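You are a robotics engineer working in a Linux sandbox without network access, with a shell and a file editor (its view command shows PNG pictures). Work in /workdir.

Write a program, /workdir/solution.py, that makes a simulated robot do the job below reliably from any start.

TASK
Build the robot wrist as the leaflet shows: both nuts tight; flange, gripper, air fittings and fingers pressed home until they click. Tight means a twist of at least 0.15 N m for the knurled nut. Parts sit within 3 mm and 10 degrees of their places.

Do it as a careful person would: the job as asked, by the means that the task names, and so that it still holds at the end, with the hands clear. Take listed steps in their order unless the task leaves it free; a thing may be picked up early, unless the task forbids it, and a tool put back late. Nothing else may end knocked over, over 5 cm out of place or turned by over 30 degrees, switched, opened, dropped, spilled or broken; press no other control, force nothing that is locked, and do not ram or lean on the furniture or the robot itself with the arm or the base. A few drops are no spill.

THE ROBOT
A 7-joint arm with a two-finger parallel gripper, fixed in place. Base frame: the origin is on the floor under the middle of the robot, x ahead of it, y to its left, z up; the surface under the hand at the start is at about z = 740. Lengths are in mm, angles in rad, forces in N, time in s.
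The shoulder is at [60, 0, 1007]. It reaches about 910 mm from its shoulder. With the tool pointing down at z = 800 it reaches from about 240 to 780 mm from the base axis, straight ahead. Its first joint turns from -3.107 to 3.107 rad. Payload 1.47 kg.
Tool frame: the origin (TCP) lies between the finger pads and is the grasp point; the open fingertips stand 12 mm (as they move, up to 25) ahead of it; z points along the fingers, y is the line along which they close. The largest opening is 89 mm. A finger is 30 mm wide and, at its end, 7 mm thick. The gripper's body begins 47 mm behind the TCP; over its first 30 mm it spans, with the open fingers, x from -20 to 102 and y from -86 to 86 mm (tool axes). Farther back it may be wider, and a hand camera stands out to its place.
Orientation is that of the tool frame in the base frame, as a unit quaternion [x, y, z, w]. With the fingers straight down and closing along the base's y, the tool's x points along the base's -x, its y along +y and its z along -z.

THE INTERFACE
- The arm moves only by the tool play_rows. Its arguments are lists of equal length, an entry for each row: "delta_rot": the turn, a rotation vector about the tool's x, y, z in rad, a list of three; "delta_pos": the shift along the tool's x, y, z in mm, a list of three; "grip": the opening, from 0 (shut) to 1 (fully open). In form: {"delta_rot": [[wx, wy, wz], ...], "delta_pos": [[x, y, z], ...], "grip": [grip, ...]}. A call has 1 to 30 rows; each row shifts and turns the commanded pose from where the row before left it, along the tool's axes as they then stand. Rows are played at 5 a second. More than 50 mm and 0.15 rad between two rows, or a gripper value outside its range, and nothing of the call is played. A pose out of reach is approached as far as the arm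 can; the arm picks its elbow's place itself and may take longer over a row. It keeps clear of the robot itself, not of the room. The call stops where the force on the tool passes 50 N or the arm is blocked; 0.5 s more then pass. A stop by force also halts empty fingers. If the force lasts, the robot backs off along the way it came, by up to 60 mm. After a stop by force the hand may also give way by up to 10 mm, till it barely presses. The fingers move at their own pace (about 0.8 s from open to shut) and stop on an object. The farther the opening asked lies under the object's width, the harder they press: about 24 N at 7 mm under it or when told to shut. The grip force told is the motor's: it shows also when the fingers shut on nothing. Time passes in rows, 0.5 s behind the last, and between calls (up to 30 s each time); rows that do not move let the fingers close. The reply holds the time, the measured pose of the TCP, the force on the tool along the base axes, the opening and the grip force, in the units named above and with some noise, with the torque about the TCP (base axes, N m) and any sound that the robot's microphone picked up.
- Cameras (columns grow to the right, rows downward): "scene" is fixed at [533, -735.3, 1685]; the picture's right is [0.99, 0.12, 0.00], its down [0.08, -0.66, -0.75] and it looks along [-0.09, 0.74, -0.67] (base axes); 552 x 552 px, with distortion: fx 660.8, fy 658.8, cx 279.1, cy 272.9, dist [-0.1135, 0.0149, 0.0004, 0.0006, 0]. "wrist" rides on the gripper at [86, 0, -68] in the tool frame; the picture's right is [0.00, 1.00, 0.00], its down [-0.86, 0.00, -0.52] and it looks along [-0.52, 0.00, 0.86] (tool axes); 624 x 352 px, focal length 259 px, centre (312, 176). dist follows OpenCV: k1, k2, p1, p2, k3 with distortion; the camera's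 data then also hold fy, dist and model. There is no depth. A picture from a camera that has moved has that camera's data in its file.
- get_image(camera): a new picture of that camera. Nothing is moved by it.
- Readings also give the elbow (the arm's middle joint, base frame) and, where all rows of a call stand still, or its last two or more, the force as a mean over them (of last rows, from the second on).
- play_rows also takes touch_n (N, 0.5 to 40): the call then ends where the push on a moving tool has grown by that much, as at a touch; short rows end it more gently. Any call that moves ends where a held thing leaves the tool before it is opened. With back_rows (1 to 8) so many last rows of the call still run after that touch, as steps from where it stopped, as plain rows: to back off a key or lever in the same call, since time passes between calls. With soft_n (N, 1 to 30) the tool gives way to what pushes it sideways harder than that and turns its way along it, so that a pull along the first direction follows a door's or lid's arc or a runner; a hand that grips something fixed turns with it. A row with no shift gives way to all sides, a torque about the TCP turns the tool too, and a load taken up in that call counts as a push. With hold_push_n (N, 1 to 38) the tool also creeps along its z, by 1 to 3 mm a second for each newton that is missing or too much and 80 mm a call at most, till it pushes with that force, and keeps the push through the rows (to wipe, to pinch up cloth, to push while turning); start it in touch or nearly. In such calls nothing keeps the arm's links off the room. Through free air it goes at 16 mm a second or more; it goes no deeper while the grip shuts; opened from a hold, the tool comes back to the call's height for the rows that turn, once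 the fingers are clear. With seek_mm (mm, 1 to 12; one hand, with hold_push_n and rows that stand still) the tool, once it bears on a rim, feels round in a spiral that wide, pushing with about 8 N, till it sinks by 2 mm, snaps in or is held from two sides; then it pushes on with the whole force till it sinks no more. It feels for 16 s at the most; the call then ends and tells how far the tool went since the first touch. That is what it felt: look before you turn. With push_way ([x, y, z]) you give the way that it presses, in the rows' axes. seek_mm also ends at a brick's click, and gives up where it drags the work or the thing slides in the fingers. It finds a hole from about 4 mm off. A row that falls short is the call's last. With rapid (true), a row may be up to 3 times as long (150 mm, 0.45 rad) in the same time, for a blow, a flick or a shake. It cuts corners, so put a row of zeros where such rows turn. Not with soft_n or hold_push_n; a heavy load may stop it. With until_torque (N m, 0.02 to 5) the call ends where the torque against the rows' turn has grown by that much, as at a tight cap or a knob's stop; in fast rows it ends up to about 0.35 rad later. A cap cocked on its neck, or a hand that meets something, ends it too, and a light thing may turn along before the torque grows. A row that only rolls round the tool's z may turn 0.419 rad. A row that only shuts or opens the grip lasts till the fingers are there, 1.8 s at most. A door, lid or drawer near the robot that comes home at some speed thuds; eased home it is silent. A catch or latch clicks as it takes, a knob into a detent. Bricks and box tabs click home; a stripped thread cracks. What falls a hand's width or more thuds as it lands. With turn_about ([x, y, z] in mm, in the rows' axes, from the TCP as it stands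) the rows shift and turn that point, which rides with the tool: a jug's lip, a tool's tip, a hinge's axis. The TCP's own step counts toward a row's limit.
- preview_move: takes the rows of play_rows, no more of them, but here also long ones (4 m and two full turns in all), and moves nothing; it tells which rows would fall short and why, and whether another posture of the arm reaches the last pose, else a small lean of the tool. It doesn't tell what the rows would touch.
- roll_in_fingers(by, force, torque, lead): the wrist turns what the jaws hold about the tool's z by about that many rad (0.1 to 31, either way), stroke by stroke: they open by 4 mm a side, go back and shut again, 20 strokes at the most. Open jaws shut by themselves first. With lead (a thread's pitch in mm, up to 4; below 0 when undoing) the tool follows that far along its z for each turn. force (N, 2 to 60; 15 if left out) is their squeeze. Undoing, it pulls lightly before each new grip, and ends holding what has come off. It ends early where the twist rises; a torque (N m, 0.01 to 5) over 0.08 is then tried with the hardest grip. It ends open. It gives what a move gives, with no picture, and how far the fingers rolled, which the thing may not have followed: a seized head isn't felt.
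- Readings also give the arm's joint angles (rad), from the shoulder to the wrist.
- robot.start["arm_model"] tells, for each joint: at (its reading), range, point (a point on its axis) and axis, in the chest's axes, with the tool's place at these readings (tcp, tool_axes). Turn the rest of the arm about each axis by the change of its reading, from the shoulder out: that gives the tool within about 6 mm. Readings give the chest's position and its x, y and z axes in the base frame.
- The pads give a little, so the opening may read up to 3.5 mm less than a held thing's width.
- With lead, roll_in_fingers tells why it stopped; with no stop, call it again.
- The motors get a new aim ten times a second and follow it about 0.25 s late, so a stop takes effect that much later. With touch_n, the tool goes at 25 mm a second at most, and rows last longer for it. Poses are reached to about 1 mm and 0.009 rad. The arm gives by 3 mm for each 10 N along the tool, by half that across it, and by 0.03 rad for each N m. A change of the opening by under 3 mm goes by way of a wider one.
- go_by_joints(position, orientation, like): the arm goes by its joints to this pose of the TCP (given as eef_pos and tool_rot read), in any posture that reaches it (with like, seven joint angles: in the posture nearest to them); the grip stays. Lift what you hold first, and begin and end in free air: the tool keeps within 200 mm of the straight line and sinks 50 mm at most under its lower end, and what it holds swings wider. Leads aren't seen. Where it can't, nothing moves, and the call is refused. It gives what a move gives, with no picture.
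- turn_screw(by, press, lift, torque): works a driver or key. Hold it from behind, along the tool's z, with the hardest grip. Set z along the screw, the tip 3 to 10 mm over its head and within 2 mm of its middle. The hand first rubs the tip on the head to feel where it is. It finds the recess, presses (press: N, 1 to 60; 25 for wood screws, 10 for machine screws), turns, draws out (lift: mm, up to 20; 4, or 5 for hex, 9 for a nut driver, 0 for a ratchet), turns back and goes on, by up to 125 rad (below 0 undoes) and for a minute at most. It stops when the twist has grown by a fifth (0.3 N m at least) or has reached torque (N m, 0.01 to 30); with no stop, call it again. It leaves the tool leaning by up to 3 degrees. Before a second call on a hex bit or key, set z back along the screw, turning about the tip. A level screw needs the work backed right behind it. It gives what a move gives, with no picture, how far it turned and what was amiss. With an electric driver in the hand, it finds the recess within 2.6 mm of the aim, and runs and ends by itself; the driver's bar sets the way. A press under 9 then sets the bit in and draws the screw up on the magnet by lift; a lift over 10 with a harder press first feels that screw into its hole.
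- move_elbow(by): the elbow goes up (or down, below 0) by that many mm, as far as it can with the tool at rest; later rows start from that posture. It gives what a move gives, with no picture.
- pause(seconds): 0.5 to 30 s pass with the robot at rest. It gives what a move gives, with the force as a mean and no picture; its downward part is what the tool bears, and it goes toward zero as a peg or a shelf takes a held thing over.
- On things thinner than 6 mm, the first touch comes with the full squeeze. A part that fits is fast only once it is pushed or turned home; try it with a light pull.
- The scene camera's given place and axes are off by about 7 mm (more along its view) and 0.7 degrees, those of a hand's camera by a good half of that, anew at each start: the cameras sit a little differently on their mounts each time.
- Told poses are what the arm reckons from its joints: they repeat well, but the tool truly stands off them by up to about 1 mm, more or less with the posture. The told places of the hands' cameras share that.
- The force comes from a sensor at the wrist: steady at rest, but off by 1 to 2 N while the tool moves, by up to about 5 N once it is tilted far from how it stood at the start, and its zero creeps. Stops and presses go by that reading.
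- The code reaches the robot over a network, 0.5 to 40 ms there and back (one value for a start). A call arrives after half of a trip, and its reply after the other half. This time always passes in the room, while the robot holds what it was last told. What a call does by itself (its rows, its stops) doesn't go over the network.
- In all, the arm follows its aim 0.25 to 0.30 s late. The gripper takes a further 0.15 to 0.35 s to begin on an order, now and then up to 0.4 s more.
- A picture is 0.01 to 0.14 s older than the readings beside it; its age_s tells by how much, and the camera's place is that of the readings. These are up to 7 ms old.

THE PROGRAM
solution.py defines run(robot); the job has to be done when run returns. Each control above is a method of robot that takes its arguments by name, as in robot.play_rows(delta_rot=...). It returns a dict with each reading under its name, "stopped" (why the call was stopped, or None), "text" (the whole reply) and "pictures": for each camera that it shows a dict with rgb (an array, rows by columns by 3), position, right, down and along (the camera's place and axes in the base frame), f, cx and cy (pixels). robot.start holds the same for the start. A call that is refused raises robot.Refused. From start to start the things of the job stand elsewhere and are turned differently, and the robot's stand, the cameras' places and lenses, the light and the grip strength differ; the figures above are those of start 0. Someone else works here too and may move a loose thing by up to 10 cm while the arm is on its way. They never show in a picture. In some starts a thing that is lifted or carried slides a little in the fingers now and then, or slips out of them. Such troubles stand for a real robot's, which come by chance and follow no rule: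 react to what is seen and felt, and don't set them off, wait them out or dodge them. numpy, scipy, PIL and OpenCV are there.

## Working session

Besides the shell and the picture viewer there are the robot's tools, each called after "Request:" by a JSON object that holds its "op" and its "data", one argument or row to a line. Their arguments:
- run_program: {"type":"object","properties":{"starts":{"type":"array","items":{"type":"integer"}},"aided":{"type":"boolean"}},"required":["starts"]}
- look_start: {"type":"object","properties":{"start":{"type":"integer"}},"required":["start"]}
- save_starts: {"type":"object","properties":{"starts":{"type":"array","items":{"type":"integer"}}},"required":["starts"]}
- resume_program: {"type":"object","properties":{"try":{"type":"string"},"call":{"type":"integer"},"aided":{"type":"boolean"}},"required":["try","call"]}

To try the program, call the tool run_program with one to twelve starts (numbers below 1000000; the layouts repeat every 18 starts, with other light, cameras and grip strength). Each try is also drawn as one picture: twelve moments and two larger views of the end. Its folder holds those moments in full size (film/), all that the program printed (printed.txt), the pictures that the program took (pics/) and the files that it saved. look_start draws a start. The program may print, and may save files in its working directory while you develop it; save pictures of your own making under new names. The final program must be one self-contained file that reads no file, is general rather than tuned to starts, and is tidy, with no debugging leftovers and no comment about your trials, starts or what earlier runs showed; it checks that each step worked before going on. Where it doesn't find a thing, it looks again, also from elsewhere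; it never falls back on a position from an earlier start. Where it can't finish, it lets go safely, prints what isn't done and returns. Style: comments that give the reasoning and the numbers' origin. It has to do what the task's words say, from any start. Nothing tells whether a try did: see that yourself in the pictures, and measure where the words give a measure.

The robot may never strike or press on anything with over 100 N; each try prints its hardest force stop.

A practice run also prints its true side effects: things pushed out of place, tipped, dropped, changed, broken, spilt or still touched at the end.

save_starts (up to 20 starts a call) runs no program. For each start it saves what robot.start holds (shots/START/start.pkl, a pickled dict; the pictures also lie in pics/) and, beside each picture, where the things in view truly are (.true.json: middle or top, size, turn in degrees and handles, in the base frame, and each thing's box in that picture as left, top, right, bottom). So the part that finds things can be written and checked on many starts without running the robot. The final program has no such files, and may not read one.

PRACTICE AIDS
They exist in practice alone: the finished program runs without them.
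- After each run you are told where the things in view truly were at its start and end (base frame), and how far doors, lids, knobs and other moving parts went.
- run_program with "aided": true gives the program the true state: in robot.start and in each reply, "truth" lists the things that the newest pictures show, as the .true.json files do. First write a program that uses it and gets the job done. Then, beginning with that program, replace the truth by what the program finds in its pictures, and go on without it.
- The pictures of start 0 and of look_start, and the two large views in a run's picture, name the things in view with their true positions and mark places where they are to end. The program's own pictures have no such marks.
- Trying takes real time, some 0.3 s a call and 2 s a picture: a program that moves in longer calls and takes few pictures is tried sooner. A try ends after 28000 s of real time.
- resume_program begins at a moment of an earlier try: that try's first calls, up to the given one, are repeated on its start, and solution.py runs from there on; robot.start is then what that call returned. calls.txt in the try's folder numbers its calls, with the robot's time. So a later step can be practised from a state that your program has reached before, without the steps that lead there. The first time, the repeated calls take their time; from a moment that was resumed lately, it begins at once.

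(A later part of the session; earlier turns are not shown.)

View /workdir/tmp/a.png

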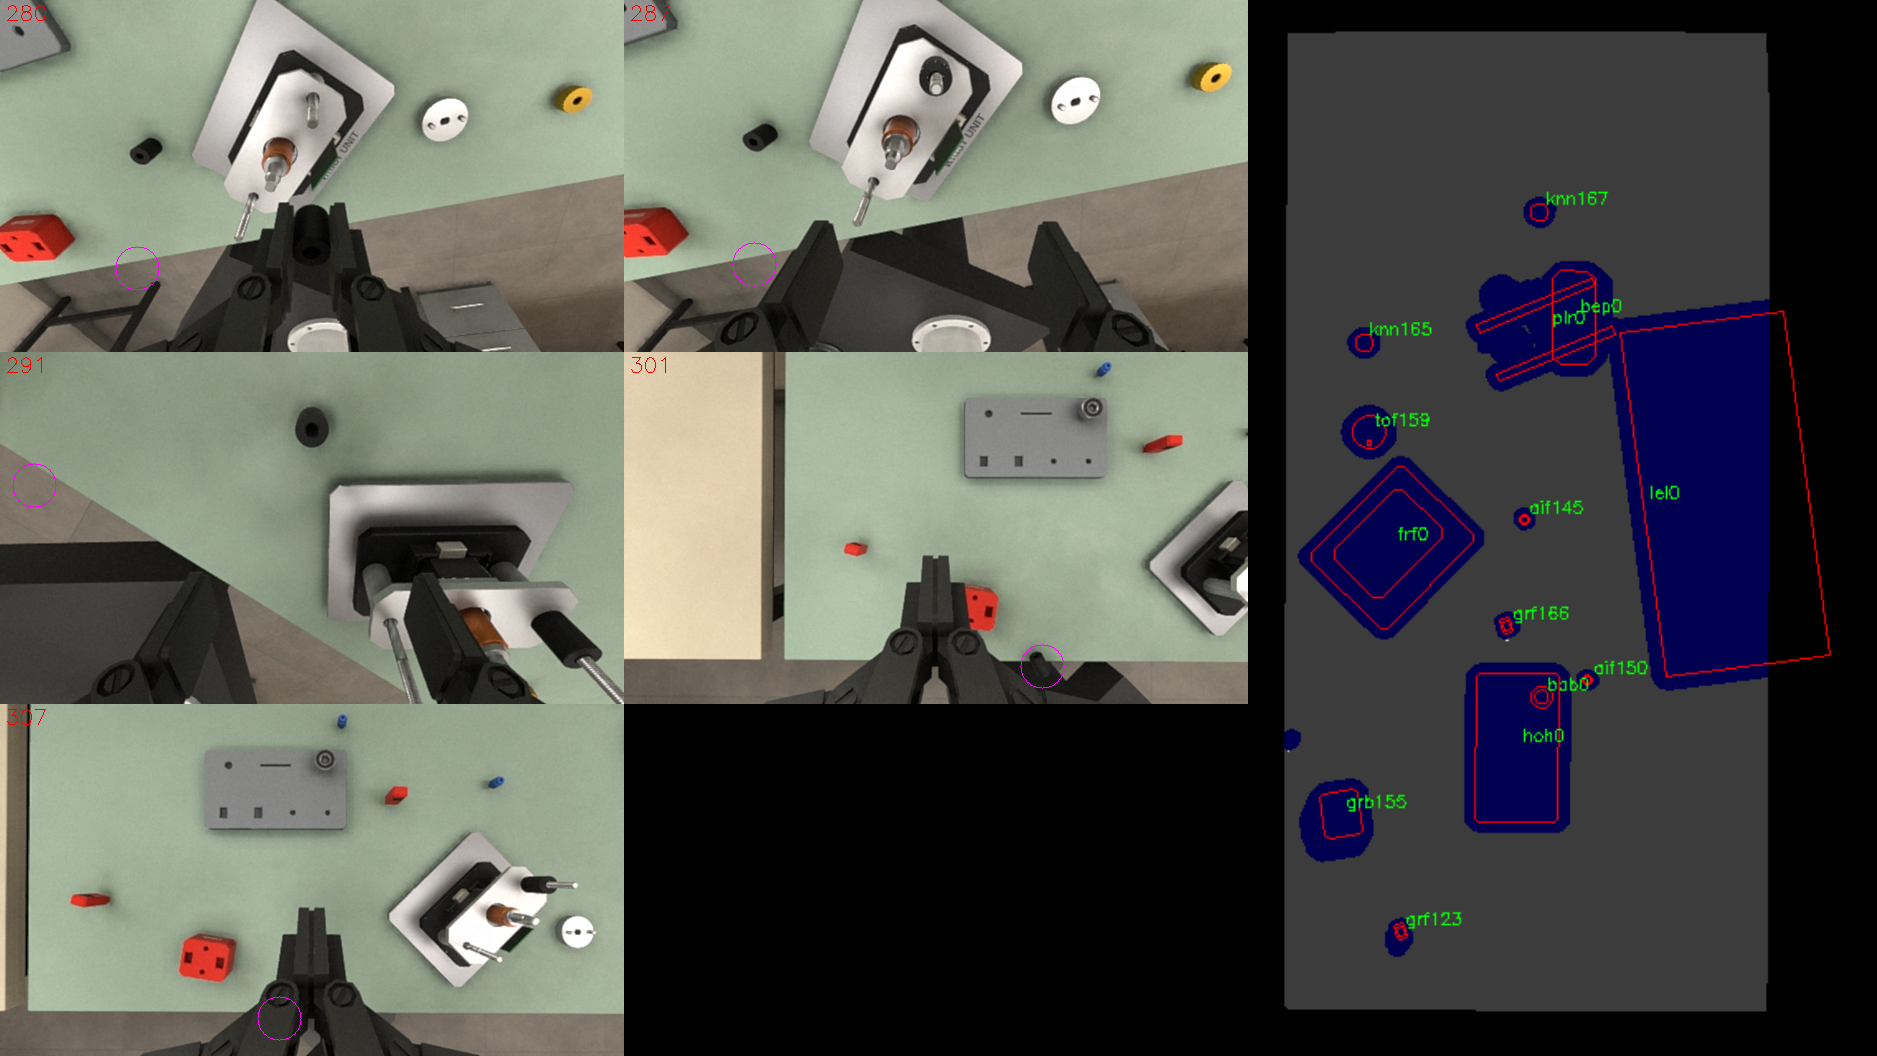

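```bash
cd /workdir && ls && wc -l src/* && cat mk.sh && cat src/10_base.py src/20_parts.py
```

```text
__pycache__
crops.py
dev_tail.py
geo.py
lg.sh
lib.py
m1.py
m2.py
m3.py
m4.py
mk.sh
mkfinal.py
old
pics
runs
shots
solution.py
src
st.py
start0
sw.py
tex.py
tmp
tplan.py
tsurvey.py
vis.py
   130 src/10_base.py
   211 src/20_parts.py
   173 src/30_arm.py
   273 src/40_vision.py
   357 src/50_survey.py
   203 src/60_plan.py
   729 src/70_job.py
  2076 total
#!/bin/bash
# [EXP=file] [NUTS=1] mk.sh LAST [state file]
cd /workdir; cat src/*.py dev_tail.py $EXP > solution.py
echo "LAST=${1:-99}" >> solution.py
[ -z "$NUTS" ] && echo "SKIP_NUTS=True" >> solution.py
if [ -n "$2" ]; then echo "RESUME='/workdir/$2'" >> solution.py; python3 -c "import pickle;print('call',pickle.load(open('$2','rb'))['n'])"; else echo "RESUME=None" >> solution.py; fi
python3 -m py_compile solution.py
"""Builds the robot wrist of the leaflet.

The wrist camera surveys the table and is then calibrated on the wrist frame. Each part
in turn is looked at closely, gripped, checked in the hand, felt into its place and
checked there, by the height at which it stopped, by its click and by a new picture.

Lengths are in mm and angles in rad. Poses are 4 x 4 matrices in the base frame.
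"""
import itertools
import re
from dataclasses import dataclass

import cv2
import numpy as np
from scipy.spatial import KDTree
from scipy.spatial.transform import Rotation

TABLE = 740.0  # height of the work surface, from the task
DEG = np.pi / 180


class Trouble(Exception):
    """A step did not go as planned. The text says what was seen or felt."""


# ---------------------------------------------------------------------------- geometry

def pose(x=0.0, y=0.0, z=0.0, yaw=0.0):
    c, s = np.cos(yaw), np.sin(yaw)
    return np.array([[c, -s, 0, x], [s, c, 0, y], [0, 0, 1, z], [0, 0, 0, 1.0]])


def turn(rotvec):
    T = np.eye(4)
    T[:3, :3] = cv2.Rodrigues(np.asarray(rotvec, float))[0]
    return T


def inv(T):
    out = np.eye(4)
    out[:3, :3] = T[:3, :3].T
    out[:3, 3] = -T[:3, :3].T @ T[:3, 3]
    return out


def apply(T, points):
    return np.asarray(points, float) @ T[:3, :3].T + T[:3, 3]


def shifted(T, x=0.0, y=0.0, z=0.0):
    """The pose moved along the base's axes."""
    return pose(x, y, z) @ T


def yaw_of(T):
    return np.arctan2(T[1, 0], T[0, 0])


def lean_of(tool):
    return np.arcsin(tool[2, 0])


def tilt_of(tool):
    return np.arctan2(-tool[2, 1], -tool[2, 2])


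def at_height(T, z):
    return shifted(T, z=z - T[2, 3])


def wrap(angle, period=2 * np.pi):
    return (angle + period / 2) % period - period / 2


def rotvec_of(T):
    return Rotation.from_matrix(T[:3, :3]).as_rotvec()


def apart(A, B):
    """Distance of two poses, seen from above."""
    return float(np.hypot(*(A[:2, 3] - B[:2, 3])))


def pointing_down(x, y, z, yaw, lean=0.0, tilt=0.0):
    """A tool pose: its x (the camera's side) along yaw, its fingers leaning that way.

    The tilt is about that x; it sets one finger lower than the other.
    """
    return pose(x, y, z, yaw) @ np.diag([1.0, -1, -1, 1]) @ turn([0, lean, 0]) @ turn([tilt, 0, 0])


def disc(radius, x=0.0, y=0.0):
    a = np.arange(32) * np.pi / 16
    return np.c_[x + radius * np.cos(a), y + radius * np.sin(a)]


def slab(length, width, corner=0.0, x=0.0, y=0.0):
    """A rectangle with cut corners."""
    a, b, c = length / 2, width / 2, corner
    half = [(a, c - b), (a, b - c), (a - c, b), (c - a, b)] if c else [(a, -b), (a, b)]
    return np.vstack([half, -np.array(half)]) + [x, y]


def key(radius, flat):
    """A round section with two flats, which face along y."""
    a = np.arcsin(flat / radius) * np.array([-1, -1 / 3, 1 / 3, 1])
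    half = radius * np.c_[np.cos(a), np.sin(a)]
    return np.vstack([half, -half])


def along_loop(corners, step):
    """Evenly spaced samples of a closed polygon; a row is a point and its tangent."""
    sides = np.roll(corners, -1, 0) - corners
    lengths = np.linalg.norm(sides, axis=1) + 1e-9
    ends = np.cumsum(lengths)
    count = max(12, 2 * int(ends[-1] / step / 2))
    s = (np.arange(count) + 0.5) * ends[-1] / count
    i = np.searchsorted(ends, s)
    tangents = sides[i] / lengths[i, None]
    return np.c_[corners[i] + tangents * (s - ends[i] + lengths[i])[:, None], tangents]


def rim(outline, z, step=1.5):
    return along_loop(np.c_[outline, np.full(len(outline), z)], step)


def prism(outline, low, high):
    return np.vstack([np.c_[outline, np.full(len(outline), z)] for z in (low, high)])


# --------------------------------------------------------------------------- the parts
# All sizes were measured on close pictures of the parts. A part's origin is the middle of
# its underside, and its axes are those that it has in the finished wrist: x along the
# line of the two rods, y away from the board's socket.

@dataclass
class Fall:
    """A way in which a part can come to rest on the table, other than upright."""
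    width: float              # between the pads
    pinch: float = None       # where along it the fingers' lower corner goes; None on its head
    spin: float = 0.0         # its turn about its own axis: at 0 its +x side is down
    dip: float = 0.0          # how its top end slopes down
    tips: float = 0.0         # height of what the fingertips must stay over


@dataclass(eq=False)
class Kind:
    colour: str
    solids: list              # convex pieces: what it hides and what the hand must miss
    rims: list                # edges that are seen from above
    outline: int = None       # the solid whose silhouette is fitted as well
    turns: int = 0            # how often it repeats in a full turn; 0: it is round
    rests: float = 0.0        # height of its underside over the table, as laid out
    width: float = 0.0        # between the pads, along its y
    length: float = None      # the same along its x, if it has flats
    tips: float = 0.0         # how far down it the fingertips go: as far as its seat lets them
    lead: float = 0.0         # how far over its seat it first meets the wrist
    sunk: float = -np.inf     # how far its seat lies under the face on which the fingers land
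    key: float = 1.0          # how far from its axis it is held against turning there
    pierced: bool = False     # a rod or a shaft stands out of it there
    clicks: bool = False
    reversible: bool = False  # its two ends are alike
    holes: tuple = ()         # in a broad top, where they might be taken for a stray part
    falls: tuple = ()
    fall: Fall = None         # a fallen part is a kind of its own, see fallen()
    stance: np.ndarray = None

    def __post_init__(self):
        self.rims = np.vstack(self.rims + [np.zeros((0, 6))])
        points = np.vstack(self.solids)
        self.height, self.radius = points[:, 2].max(), np.hypot(*points[:, :2].T).max()
        self.lies = bool(self.fall and self.fall.pinch)
        self.stances = [self] + [self.fallen(fall) for fall in self.falls]

    def span(self, grip):
        """Its size between the pads, for the tool posed so in its axes."""
        return abs(grip[1, 1]) * self.width + abs(grip[0, 1]) * self.length if self.length else self.width

    def fallen(self, fall):
        """The part lying over the origin with its top end toward +x, or on its head.

        The stance of that kind is the pose of the part's own axes in it.
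        """
        lies = fall.pinch is not None
        T = turn([0, np.pi / 2 + fall.dip if lies else np.pi, 0]) @ pose(z=-self.height / 2, yaw=fall.spin)
        T = shifted(T, z=-apply(T, np.vstack(self.solids))[:, 2].min())
        return Kind(self.colour, [apply(T, solid) for solid in self.solids], [], outline=0,
                    turns=1 if lies else self.turns, width=fall.width, tips=fall.tips,
                    length=self.height if lies else self.length, fall=fall, stance=T)


ROD = 46.0        # the rods stand this far from the frame's middle
ROD_TOP = 113.0
DECK = 20.0       # top of the frame's black plate, on which the stack is built
SOCKET = -37.0    # y of the board's socket
THREAD = 6.0      # a nut slides down its rod to this far over the plate; the pitch is 1 mm
SIDES = (1, -1)
PLATE = slab(114, 52, 10)

KINDS = {
    "frame": Kind(
        "any", [prism(slab(160, 130, 6), 0, 9), prism(slab(118, 82, 8, y=-7), 9, DECK),
         prism(slab(50, 50), DECK, 28), prism(slab(47, 11, y=SOCKET), DECK, 29)]
        + [prism(disc(3, s * ROD), DECK, ROD_TOP) for s in SIDES],
        [rim(slab(160.3, 130.2, 6), 9, 4), rim(slab(118, 82, 8, y=-7), 17.7, 3),
         rim(slab(47.5, 11.4, y=SOCKET), 28.6, 2)], turns=1),
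    "holder": Kind(
        "grey", [prism(slab(180, 100, 4), 0, 10), prism(disc(8, 62, 30), 10, 26)],
        [rim(slab(180.2, 100, 4), 10, 4)]
        + [rim(slab(8.6, 12.6, x=x, y=-30), 10, 1) for x in (-62, -22)], turns=1),
    # An A3 sheet that leans back by 28 degrees against its prop; the origin is at its foot.
    "leaflet": Kind(
        "any", [np.c_[np.vstack([slab(200, 420, x=100), slab(4, 420, x=140)]), [0] * 4 + [265] * 4]],
        [], turns=1),
    "plate rest": Kind(
        "grey", [prism(slab(10, 150, x=32 * s), 0, 12) for s in SIDES] + [prism(slab(54, 12), 0, 3)],
        [rim(slab(10, 150, x=32 * s), 12, 4) for s in SIDES], turns=2),
    "stepper motor": Kind(
        "grey", [prism(slab(42, 42, 4), 0, 38), prism(disc(4), 38, 51),
                 prism(slab(16, 7, y=24.5), 3, 12)],
        [rim(slab(42, 42, 4), 37.8, 2)]
        + [rim(disc(1.2, 15.5 * a, 15.5 * b), 38.5) for a in SIDES for b in SIDES],
        turns=1, width=42, length=42, tips=14.5, lead=10, key=21,
        falls=(Fall(42, 30), Fall(42, 30, np.pi / 2), Fall(42, 30, np.pi))),
    "driver board": Kind(
        "green", [prism(slab(36, 1.6), 0, 42), prism(slab(16, 6, y=-3.8), 13, 29)],
        [rim(slab(36, 1.6), 42)], outline=0,
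        turns=1, rests=4, width=1.6, length=36, tips=31, lead=9, key=18,
        falls=(Fall(16, 21, -np.pi / 2, tips=1.6), Fall(36, 26, np.pi / 2))),
    "long spacer": Kind(
        "grey", [prism(disc(9), 0, 38)], [rim(disc(9), 37.8), rim(disc(3.2), 37.8)],
        width=18, tips=26, lead=ROD_TOP - DECK, pierced=True, reversible=True,
        falls=(Fall(18, 22),)),
    "motor plate": Kind(
        "grey", [prism(PLATE, 0, 6)],
        [rim(PLATE, 6, 3), rim(disc(11.6), 6, 2)] + [rim(disc(3.4, s * ROD), 6) for s in SIDES],
        turns=2, rests=12, width=52, length=114, tips=-0.5, lead=ROD_TOP - 58, key=ROD,
        pierced=True, holes=(prism(disc(11.6), 0, 6.1),)),
    "shaft coupling": Kind(
        "orange", [prism(disc(10), 0, 24)], [rim(disc(10), 24), rim(key(5.25, 4.2), 24, 0.6)],
        turns=2, width=20, tips=7, lead=9, key=4, reversible=True, falls=(Fall(20, 18),)),
    # Fallen, the shaft rests on its collar and on its top end.
    "output shaft": Kind(
        "grey", [prism(disc(8), 10, 15), prism(disc(5), 15, 29), prism(key(4, 3), 0, 38)],
        [rim(disc(7.8), 14.7, 1), rim(key(4.05, 3), 37.3, 0.8), rim(key(3.5, 2.5), 38, 0.8)],
        turns=2, width=10, tips=16.5, lead=10, key=4, falls=(Fall(10, 23, dip=12 * DEG),)),
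    "short spacer": Kind(
        "black", [prism(disc(8.9), 0.3, 23.7)], [rim(disc(3.2), 23.7)], outline=0,
        width=18, tips=4, lead=ROD_TOP - 64, pierced=True, reversible=True,
        falls=(Fall(18, 18),)),
    "bearing plate": Kind(
        "black", [prism(PLATE, 0, 7.7)],
        [rim(disc(13.1), 7.7, 3)] + [rim(disc(3.3, s * ROD), 7.7) for s in SIDES], outline=0,
        turns=2, rests=12, width=52, length=114, tips=-7, lead=ROD_TOP - 88, key=ROD,
        pierced=True, holes=(prism(disc(13.1), 0, 7.8),)),
    "ball bearing": Kind(
        "grey", [prism(disc(13), 0, 8)], [rim(disc(r), 8) for r in (13, 10.8, 7.2)],
        rests=19, width=26, tips=-2, lead=20, sunk=5, pierced=True, reversible=True,
        falls=(Fall(26, 8),)),
    "knurled nut": Kind(
        "yellow", [prism(disc(10.7), 0.3, 12.7)], [rim(disc(10.7), 12.7), rim(disc(3.1), 12.7)],
        width=22, tips=2, lead=ROD_TOP - 102, pierced=True, reversible=True,
        falls=(Fall(22, 12),)),
    "tool flange": Kind(
        "grey", [prism(disc(20), 0, 10)] + [prism(disc(2.5, 13 * s), 10, 17) for s in SIDES],
        [rim(disc(20), 9.7, 2), rim(key(4.3, 3.3), 9.7, 1)]
        + [rim(disc(2.5, 13 * s), 16.2) for s in SIDES],
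        turns=2, width=40, tips=0, lead=9, key=4, clicks=True),
    "gripper body": Kind(
        "red", [prism(slab(56, 46, 5), 0.3, 29.5)],
        [rim(slab(7.9, 11.7, x=19 * s), 29.6) for s in SIDES]
        + [rim(disc(2.3, y=14 * s), 29.5) for s in SIDES], outline=0,
        turns=2, width=46, length=56, tips=6, lead=7, key=13, clicks=True,
        falls=(Fall(46, 22), Fall(56, 22, np.pi / 2))),
    "air fitting": Kind(
        "blue", [prism(disc(6), 6, 16.5), prism(disc(4.7), 16.5, 21), prism(disc(2.3), 0, 6)],
        [rim(disc(1.7), 21.3), rim(disc(4.7), 20.3)], outline=0,
        width=12, tips=8.5, lead=6, clicks=True, falls=(Fall(12, 15), Fall(12, tips=5))),
    "gripper finger": Kind(
        "red", [prism(slab(12, 18, 1.3), 9, 40.5), prism(slab(8, 12), 0, 42)],
        [rim(slab(12, 17.6, 1.4), 40.3)], outline=0,
        turns=2, width=18, length=12, tips=25, lead=8, key=6, clicks=True,
        falls=(Fall(18, 24), Fall(12, 22, np.pi / 2), Fall(18, tips=18))),
}

# The leaflet's order: each part with the place of its underside in the frame's axes.
STEPS = [
    ("stepper motor", 0, 0, DECK), ("driver board", 0, SOCKET, DECK),
    ("long spacer", ROD, 0, DECK), ("long spacer", -ROD, 0, DECK),
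    ("motor plate", 0, 0, 58), ("shaft coupling", 0, 0, 60), ("output shaft", 0, 0, 73),
    ("short spacer", ROD, 0, 64), ("short spacer", -ROD, 0, 64),
    ("bearing plate", 0, 0, 88), ("ball bearing", 0, 0, 91),
    ("knurled nut", ROD, 0, 96 + THREAD), ("knurled nut", -ROD, 0, 96 + THREAD),
    ("tool flange", 0, 0, 102), ("gripper body", 0, 0, 112),
    ("air fitting", 0, 14, 135), ("air fitting", 0, -14, 135),
    ("gripper finger", 19, 0, 134), ("gripper finger", -19, 0, 134),
]
# Two parts wait on the holder, in its axes: the board in a slot, the bearing on a peg.
ON_HOLDER = {"driver board": pose(0, 28.8, 4), "ball bearing": pose(62, 30, 19)}
PLATES = ("bearing plate", "motor plate")


@dataclass(eq=False)
class Thing:
    name: str
    pose: np.ndarray
    kind: Kind = None
    ground: float = TABLE  # height of the face around it
    moved: bool = False    # it has turned up in a new place, and may have fallen over

    def __post_init__(self):
        self.kind = self.kind or KINDS[self.name]

    def solids(self):
        """Till it has been examined, a part that seems to lie might just as well stand."""
        solids = self.kind.solids + (KINDS[self.name].solids if self.moved and self.kind.fall else [])
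        return [apply(self.pose, solid) for solid in solids]


def solids_of(things):
    return [solid for thing in things if thing for solid in thing.solids()]


def holes_of(things):
    return [apply(thing.pose, hole) for thing in things if thing for hole in thing.kind.holes]


def broad_top(solid):
    """The corners of its top if that is level and wide enough for a part to come to rest on."""
    top = np.split(solid, 2)[1]
    return top if np.ptp(top[:, 2]) < 1 and min(cv2.minAreaRect(np.float32(top[:, :2]))[1]) > 51 else None


def levels_near(spot, reach, solids):
    """The heights of the broad faces, the table among them, that lie open within reach of a spot."""
    tops = [np.float32(top) for top in map(broad_top, solids) if top is not None]
    return {max([TABLE] + [float(top[0, 2]) for top in tops
                           if cv2.pointPolygonTest(top[:, :2].copy(), (x, y), False) >= 0])
            for radius in np.linspace(0, reach, 8) for x, y in disc(radius, *spot[:2])}
```

```bash
cd /workdir && cat src/30_arm.py
```

```text
# ----------------------------------------------------------------------------- the arm

OPEN = 89.0
SHOULDER = np.array([60.0, 0.0, 1007.0])
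# From robot.start["arm_model"]: shoulder to elbow, elbow to wrist, and the wrist's place
# beside the tool's axis and behind the TCP.
UPPER_ARM, FOREARM, WRIST_ASIDE, WRIST_BEHIND = 297.7, 351.2, 76.0, 247.0
WRIST_SIZE = 60.0  # a ball round the wrist that holds its housing
ROLL_LIMIT, BEND_LIMIT = 2.9, -1.4  # the last joint ends at 3.05, the one before at -1.66


def tip_length(opening):
    """How far the fingertips stand ahead of the TCP: they swing on links 54 mm long."""
    return 25.25 - 54.3 + np.sqrt(54.3 ** 2 - ((opening - 19) / 2) ** 2)


def spare_reach(tool):
    """By how much the arm could still stretch in this pose; below 0 it is out of reach."""
    x, y, z = apply(inv(tool), SHOULDER)
    return UPPER_ARM + FOREARM - np.hypot(np.hypot(x, y) - WRIST_ASIDE, z + WRIST_BEHIND)


def bearing_of(T):
    return np.arctan2(T[1, 3] - SHOULDER[1], T[0, 3] - SHOULDER[0])


def roll_of(tool):
    """About the last joint's angle: 0 with the camera facing away from the robot."""
    return wrap(bearing_of(tool) - yaw_of(tool))


def course_of(tool):
    """The pose as numbers between which the hand can go without passing its last joint's stop."""
    return np.r_[tool[:3, 3], roll_of(tool), lean_of(tool), tilt_of(tool)]


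def on_course(x, y, z, roll, lean, tilt):
    return within_reach(pointing_down(x, y, z, bearing_of(pose(x, y)) - roll, lean, tilt))


def within_reach(tool):
    """The pose, drawn in toward the robot till the elbow keeps a slight bend."""
    b = bearing_of(tool)
    while spare_reach(tool) < 4:
        tool = shifted(tool, -2 * np.cos(b), -2 * np.sin(b))
    return tool


def wrist_of(tool):
    """Where the wrist is with the whole arm in one upright plane, and the tool's lean in it."""
    out = pose(yaw=bearing_of(tool))[:3, 0]
    lean = np.arcsin(tool[:3, 2] @ out)
    aside = np.cos(lean) * out + [0, 0, np.sin(lean)]
    return tool[:3, 3] - WRIST_BEHIND * tool[:3, 2] - WRIST_ASIDE * aside, lean


def elbow_up(tool):
    """Joint angles near the pose, with the elbow far from the things on the table."""
    b, (wrist, lean) = bearing_of(tool), wrist_of(tool)
    wrist = apply(pose(yaw=-b), wrist - SHOULDER)
    d = min(np.linalg.norm(wrist), UPPER_ARM + FOREARM - 0.1)
    rise = np.arccos((UPPER_ARM ** 2 + d ** 2 - FOREARM ** 2) / (2 * UPPER_ARM * d))
    bend = np.arccos((d ** 2 - UPPER_ARM ** 2 - FOREARM ** 2) / (2 * UPPER_ARM * FOREARM))
    # The elbow's offsets turn the two links by 0.177 and 0.223 rad against their joints.
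    q2 = np.arctan2(wrist[0], wrist[2]) - rise - 0.177
    q4 = bend + 0.4
    return [b, q2, 0.0, q4, 0.0, np.pi - lean - q2 - q4, roll_of(tool)]


class Arm:
    """Moves the tool to absolute poses.

    Rows count from the commanded pose, not from the measured one, so that is kept here:
    aiming from the measured pose would add the last move's error to the next.
    """

    def __init__(self, robot):
        self.robot = robot
        self.latched = 0  # catches heard to snap shut, less those heard to pop open
        self.read(robot.start)
        self.aim = self.tool.copy()
        self.grip = OPEN

    def read(self, reply):
        self.reply = reply
        self.tool = turn(Rotation.from_quat(reply["tool_rot"]).as_rotvec())
        self.tool[:3, 3] = reply["eef_pos"]
        self.opening = reply["opening"]
        self.force = np.array(reply.get("mean force", reply["force"]), float)
        heard = str(reply.get("heard", ""))
        self.latched += heard.count("snap") - heard.count("pop")
        return reply["stopped"]

    def call(self, control, **arguments):
        """A control that moves the tool by itself; rows go on from where it ends."""
        stopped = self.read(getattr(self.robot, control)(**arguments))
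        self.aim = self.tool.copy()
        return stopped

    def play(self, poses, **options):
        """Plays one row to each pose and returns why the arm stopped, if it did."""
        for first in range(0, len(poses), 30):
            path = [self.aim] + list(poses[first:first + 30])
            rows = [inv(a) @ b for a, b in zip(path, path[1:])]
            stopped = self.read(self.robot.play_rows(
                delta_rot=[rotvec_of(row).tolist() for row in rows],
                delta_pos=[row[:3, 3].tolist() for row in rows],
                grip=[self.grip / OPEN] * len(rows), **options))
            self.aim = path[-1].copy()
            if stopped and "row's line" in stopped:
                way = path[-1][:3, 3] - path[0][:3, 3]
                way /= np.linalg.norm(way) + 1e-9
                self.aim[:3, 3] += way * (way @ (self.tool[:3, 3] - self.aim[:3, 3]))
            elif stopped or "hold_push_n" in options or "soft_n" in options:
                self.aim = self.tool.copy()
            if stopped:
                return stopped
        return None

    def line(self, start, end, step):
        shift, spin = end[:3, 3] - start[:3, 3], rotvec_of(inv(start) @ end)
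        count = int(max(np.linalg.norm(shift) / step, np.linalg.norm(spin) / 0.12)) + 1
        return [shifted(start @ turn(spin * k / count), *(shift * k / count))
                for k in range(1, count + 1)]

    def move(self, *corners, step=30, halts=1):
        """Straight through free air by way of the corners, with so many still rows at each."""
        path, start = [], self.aim
        for corner in corners:
            path += self.line(start, corner, step) + [corner] * halts
            start = corner
        stopped = self.play(path)
        if not stopped and self.missed(start) > 1.5:
            self.aim = self.tool.copy()
            stopped = self.play(self.line(self.aim, start, step) + [start])
        if stopped or self.missed(start) > 3.5:
            self.aim = self.tool.copy()
            raise Trouble("the arm stopped on its way: " + (stopped or "it fell short"))

    def missed(self, tool):
        return np.linalg.norm(self.tool[:3, 3] - tool[:3, 3])

    def feel(self, force, *legs):
        """Along the legs till the push has grown by that force. True if it has.

        A leg is a pose and the length of a row on the way to it. The arm stops a good
        row late, so short rows make a soft touch.
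        """
        path, start = [], self.aim
        for end, step in legs:
            path += self.line(start, end, step)
            start = end
        return bool(self.play(path + [start], touch_n=force))

    def swing(self, tool):
        """A long move high over the table, ending with the elbow up."""
        try:
            stopped = self.call("go_by_joints", position=tool[:3, 3].tolist(),
                                orientation=Rotation.from_matrix(tool[:3, :3]).as_quat().tolist(),
                                like=[float(q) for q in elbow_up(tool)])
        except self.robot.Refused as why:
            log("REFUSED", tool, why)
            way = np.linspace(course_of(self.aim), course_of(tool), 5)[1:-1]
            return self.move(*(on_course(*point) for point in way), tool, halts=0)
        if stopped:
            raise Trouble("the arm stopped on its way: " + stopped)
        self.aim = tool.copy()

    def fingers(self, opening):
        self.grip = float(np.clip(opening, 0, OPEN))
        self.play([self.aim])
```

```bash
cd /workdir && cat src/40_vision.py
```

```text
# ------------------------------------------------------------------------------ seeing

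class View:
    """A picture of the wrist camera, and the hand as it stood then."""

    def __init__(self, picture, arm, mount):
        self.rgb = np.asarray(picture["rgb"])
        self.focal = picture["f"]
        self.centre = np.array([picture["cx"], picture["cy"]], float)
        axes = np.array([picture["right"], picture["down"], picture["along"]], float).T
        self.told = turn(Rotation.from_matrix(axes).as_rotvec())
        self.told[:3, 3] = picture["position"]
        self.tool, self.opening = arm.tool.copy(), arm.opening
        self.remount(mount)
        # Brightness, greenness and warmth, all as logarithms so that shade changes little.
        # Bare metal can be as bright as the green table, so greenness counts threefold.
        r, g, b = cv2.split(np.log(cv2.GaussianBlur(self.rgb.astype(np.float32), (0, 0), 0.6) + 25))
        self.tones = cv2.merge([(r + g + b) / 3, 3 * (g - (r + b) / 2), r - b])

    def remount(self, mount):
        """Sets the camera's true pose from its shift and turn against the told one."""
        self.camera = self.told @ pose(*mount[:3]) @ turn(mount[3:])
        self.to_camera = inv(self.camera)

    def project(self, points):
        p = apply(self.to_camera, points)
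        return p[..., :2] / np.maximum(p[..., 2:], 1) * self.focal + self.centre

    def paint(self, solids, grow=0):
        """A mask of the pixels that the convex solids cover."""
        mask = np.zeros(self.rgb.shape[:2], np.uint8)
        for solid in solids:
            hull = cv2.convexHull(np.clip(self.project(solid), -2000, 2000).astype(np.float32))
            cv2.fillConvexPoly(mask, np.round(hull * 16).astype(np.int32), 1, shift=4)
        return cv2.dilate(mask, np.ones((2 * grow + 1,) * 2, np.uint8)) if grow else mask

    def own_fingers(self):
        """The hand's fingers as solids: 7 mm thick at the end, wider toward their links."""
        tip, gap = tip_length(self.opening), self.opening / 2
        section = [(gap, tip), (gap + 8, tip), (gap + 19, tip - 45), (gap, tip - 62)]
        links = [(gap, tip - 44), (gap + 45, tip - 50), (gap + 45, -60), (gap - 5, -60)]
        return [apply(self.tool, [(x, s * y, z) for x in (-15.5, 15.5) for y, z in piece])
                for s in SIDES for piece in (section, links)]

    def cover(self, solids=(), fingers=True):
        """A mask of what can't be seen: behind the solids and along the picture's border."""
        mask = self.paint(list(solids) + (self.own_fingers() if fingers else []), grow=3)
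        mask[:3] = mask[-3:] = mask[:, :3] = mask[:, -3:] = 1
        return mask

    def normals(self, edges, T):
        """Where edge samples of a thing in pose T lie in the picture, and their normals."""
        at = self.project(apply(T, edges[:, :3]))
        way = self.project(apply(T, edges[:, :3] + 0.1 * edges[:, 3:])) - at
        way /= np.linalg.norm(way, axis=1, keepdims=True) + 1e-9
        return at, np.c_[way[:, 1], -way[:, 0]]

    def edges(self, kind, T):
        """The samples of a part's edges that this view can show."""
        if kind.outline is None:
            return kind.rims
        solid = kind.solids[kind.outline]
        order = cv2.convexHull(self.project(apply(T, solid)).astype(np.float32), returnPoints=False)
        silhouette = along_loop(solid[order[:, 0]], max(1.5, np.ptp(solid[:, 0]) / 40))
        return np.vstack([kind.rims, silhouette])

    def nearest_edges(self, at, normals, reach):
        """Offset (px) and strength of the strongest step near each sample, along its normal."""
        steps = np.arange(-reach - 1, reach + 1.01, 0.5)
        across = at[:, None] + normals[:, None] * steps[:, None]
        sideways = np.c_[-normals[:, 1], normals[:, 0]][:, None]
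        profile = sum(sample(self.tones, across + k * sideways) for k in (-1, 0, 1)) / 3
        slope = np.linalg.norm(profile[:, 2:] - profile[:, :-2], axis=2)
        steps = steps[1:-1]
        best = np.argmax((slope * np.exp(-0.5 * (steps / reach) ** 2))[:, 1:-1], 1) + 1
        a, b, c = (slope[np.arange(len(at)), best + k] for k in (-1, 0, 1))
        offset = steps[best] + 0.5 * np.clip(0.5 * (a - c) / np.minimum(a - 2 * b + c, -1e-6), -1, 1)
        # Grain alone gives slopes of up to about 0.03 a pixel; 0.1 is a plain edge.
        return offset, np.clip(b / 0.1, 0, 1) * (b > 0.03) * (np.abs(offset) < reach)

    def edge_field(self, blur):
        """The structure tensor, scaled so that every clear edge counts the same."""
        tones = cv2.GaussianBlur(self.tones, (0, 0), blur)
        gx, gy = (cv2.Sobel(tones, cv2.CV_32F, *d, scale=1 / 8) for d in ((1, 0), (0, 1)))
        xx, xy, yy = (gx * gx).sum(2), (gx * gy).sum(2), (gy * gy).sum(2)
        return cv2.merge([xx, xy, yy]) / (xx + yy + (0.06 / blur) ** 2)[..., None]


def sample(image, pixels, how=cv2.INTER_CUBIC):
    pixels = np.asarray(pixels, np.float32)
    grid = pixels if pixels.ndim == 3 else pixels[None]
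    values = cv2.remap(image, grid, None, how, borderMode=cv2.BORDER_REPLICATE)
    return values if pixels.ndim == 3 else values[0]


def search(view, kind, guess, radius, yaws, cover):
    """The pose near the guess whose edges best lie on edges of the picture."""
    depth = apply(view.to_camera, apply(guess, [0, 0, kind.height]))[2]
    step = max(1.8 * depth / view.focal, min(radius / 20, 2.0))
    tensor = view.edge_field(max(1.0, 0.6 * step * view.focal / depth))
    tensor[cover > 0] = [0.15, 0, 0.15]  # what is hidden speaks neither for nor against
    ticks = np.arange(-np.ceil(radius / step), np.ceil(radius / step) + 1) * step
    shifts = np.array([(x, y, 0) for x in ticks for y in ticks if np.hypot(x, y) <= radius + step])
    best = (-1.0, guess)
    for yaw in yaws:
        T = guess @ pose(yaw=yaw)
        edges = view.edges(kind, T)
        edges = edges[::1 + len(edges) // 130]
        nx, ny = view.normals(edges, T)[1].T
        pixels = view.project(apply(T, edges[:, :3]) + shifts[:, None])
        t = sample(tensor, pixels, cv2.INTER_LINEAR)
        scores = (t[..., 0] * nx * nx + 2 * t[..., 1] * nx * ny + t[..., 2] * ny * ny).mean(1)
        if scores.max() > best[0]:
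            best = (scores.max(), shifted(T, *shifts[scores.argmax()]))
    return best[1]


def fit(views, covers, kind, place, spreads, reaches=(3, 2, 1.5, 1.5, 1.5)):
    """Fits a part's edges to the pictures, to a fraction of a pixel.

    place(x) gives the pose for the parameters x, which are expected near 0 within their
    spreads. Returns x and the share of the visible edge samples that lie on an edge.
    """
    spreads = np.array(spreads, float)
    x, share = np.zeros(len(spreads)), 0.0
    for reach in reaches:
        T, found, offsets = place(x), [], []
        for view, cover in zip(views, covers):
            edges = view.edges(kind, T)
            at, normals = view.normals(edges, T)
            seen = sample(cover, at, cv2.INTER_NEAREST) == 0
            if seen.any():
                offset, weight = view.nearest_edges(at[seen], normals[seen], reach)
                goal = at[seen] + normals[seen] * offset[:, None]
                found.append((view, edges[seen, :3], goal, normals[seen] * weight[:, None]))
                offsets.append(np.where(weight > 0.4, np.abs(offset), 9))
        if sum(map(len, offsets)) < 12:
            return x, 0.0
        share = float(np.mean(np.concatenate(offsets) < 1.0))

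        def misfit(x):
            T = place(x)
            return np.concatenate([((view.project(apply(T, points)) - goal) * normals).sum(1)
                                   for view, points, goal, normals in found])

        # Gauss-Newton in units of the spreads. Samples that caught a wrong edge are
        # weighted down (Cauchy); a pixel of misfit counts as much as one spread.
        now = misfit(x)
        slopes = np.array([misfit(x + 1e-3 * d) - now for d in np.diag(spreads)]).T / 1e-3
        change = np.zeros(len(x))
        for _ in range(8):
            weights = 1 / (1 + ((now + slopes @ change) / max(0.35, reach / 4)) ** 2)
            change = -np.linalg.solve(slopes.T * weights @ slopes + np.eye(len(x)),
                                      slopes.T @ (weights * now) + x / spreads)
        x = x + change * spreads
    return x, share


def locate(view, kind, guess, radius, swing=0.0, hidden=(), rise=1e-3):
    """Finds an upright part within radius and swing of a guess; gives its pose and share.

    rise is how uncertain its height is. Only a large part's size in the picture tells that.
    """
    cover = view.cover(hidden)
    start = guess
    if radius > 0:
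        size = np.abs(kind.rims[:, :2]).max()
        count = int(np.ceil(swing / min(12 * DEG, 2.0 / size))) if kind.turns else 0
        start = search(view, kind, guess, radius, np.linspace(-swing, swing, 2 * count + 1)
                       if count else [0.0], cover)
    spreads = np.array([3, 3, rise, 0.3 if kind.turns else 1e-4])
    x, share = fit([view], [cover], kind, lambda x: start @ pose(*x), spreads)
    return start @ pose(*x), share


def settle(views, kind, guess, load=()):
    """Refines a rough pose of a large thing in many pictures, trying half a turn as well.

    The load is what stands on it, posed in its axes. Gives the pose and its share.
    """
    results = []
    for start in (guess, guess @ pose(yaw=np.pi)):
        hidden = [apply(start, solid) for solid in solids_of(load)]
        x, share = fit(views, [view.cover(hidden) for view in views], kind,
                       lambda x: start @ pose(x[0], x[1], 0, x[2]), (5, 5, 0.1), (5, 3, 2, 1.5))
        results.append((start @ pose(x[0], x[1], 0, x[2]), share))
    return max(results, key=lambda result: result[1])


def calibrate(close, far, guess):
    """The camera's true place on its mount, from pictures of the frame from all round.

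    The task gives the mount's error as some 4 mm, more along the view, and 0.4 degrees.
    Returns the mount's six numbers and the share of edge samples that agree with them.
    """
    kind = KINDS["frame"]

    def alone(view, yaw):
        return max((locate(view, kind, guess @ pose(z=z, yaw=yaw), 24, 6 * DEG, rise=8)
                    for z in (-12, 0, 12)), key=lambda result: result[1])

    found = max(([alone(view, yaw) for view in close] for yaw in (0, np.pi)),
                key=lambda results: sum(share for _, share in results))
    # Each picture by itself misplaces the frame by the camera's shift, which turns with
    # the hand. That gives a first value of the shift and of the frame's true place.
    rows = np.vstack([share ** 2 * np.c_[np.eye(3)[:, :2], -view.told[:3, :3], T[:3, 3] - [0, 0, TABLE]]
                      for view, (T, share) in zip(close, found)])
    first = np.linalg.lstsq(rows[:, :5], rows[:, 5], rcond=None)[0]
    frame = pose(*first[:2], TABLE, yaw_of(max(found, key=lambda result: result[1])[0]))
    mount, views = np.r_[first[2:], 0, 0, 0], close + far

    def place(x):
        for view in views:
            view.remount(mount + x[3:])
        return frame @ pose(x[0], x[1], 0, x[2])

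    x, share = fit(views, [view.cover() for view in views], kind, place,
                   [5, 5, 0.1] + [4] * 3 + [0.4 * DEG] * 3, (5, 4, 3, 2, 1.5, 1.5))
    return mount + x[3:], share


def face_plug(views, motor):
    """The motor's pose, turned by quarters till its model's plug lies on the real one.

    The plug is cream, and on the other sides the green table shows in its place. If it
    is on none of the sides in view, it is on the hidden one.
    """
    plug = [(x, y, 12) for x in (-5, 0, 5) for y in (24, 26)]
    body = apply(motor, KINDS["stepper motor"].solids[0])
    covers = [view.cover() | view.paint([body], grow=1) for view in views]
    sides, greens = [motor @ pose(yaw=k * np.pi / 2) for k in range(4)], []
    for T in sides:
        values = []
        for view, cover in zip(views, covers):
            at = view.project(apply(T, plug))
            values += list(sample(view.tones, at)[sample(cover, at, cv2.INTER_NEAREST) == 0, 1])
        greens.append(np.median(values) if len(values) > 2 else np.nan)
    log("   plug", np.array(greens))
    return sides[np.argmin(np.nan_to_num(greens, nan=0.65 * np.nanmax(greens + [0])))]


def upside_down(views, board):
    """Whether the gold contacts lie along the board's top; None if its front is not in view.

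    They are warmer than the green by 0.3 or more, the white lettering by 0.1 at most.
    """
    top = [(x, -0.8, z) for x in range(-14, 15) for z in (36, 38)]
    green = [(x, -0.8, z) for x in (-15, -13, 13, 15) for z in (24, 27, 30)]
    warmths = [[np.median(sample(view.tones, view.project(apply(board, strip)))[:, 2])
                for strip in (top, green)]
               for view in views if apply(inv(board), view.camera[:3, 3])[1] < -40]
    log("   contacts", np.array(warmths))
    return any(a - b > 0.22 for a, b in warmths) if warmths else None


def face_flats(views, shaft):
    """The shaft's pose, turned till its model's flats lie along the real ones.

    The key is only 20 pixels wide and full of highlights, but each flat shows as several
    straight, parallel edges. Summed along the right direction, they stand out most.
    """
    x, y = np.meshgrid(np.linspace(-2.7, 2.7, 11), np.arange(-5, 5.1, 0.2))
    patch = np.dstack([x, y, np.full_like(x, 37.6)])
    angles, votes = np.arange(-90, 90, 2), 0
    poses = [shaft @ pose(yaw=a * DEG) for a in angles]
    for view in views:
        profiles = np.array([sample(view.tones, view.project(apply(T, patch))).mean(1) for T in poses])
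        steps = (np.diff(profiles, axis=1) ** 2).sum((1, 2))
        votes += steps / steps.mean()
    # The fit of the rims is seldom wrong by more than 30 degrees.
    return poses[np.argmax(votes * (1 + 0.5 * (np.abs(angles) <= 30)))]
```

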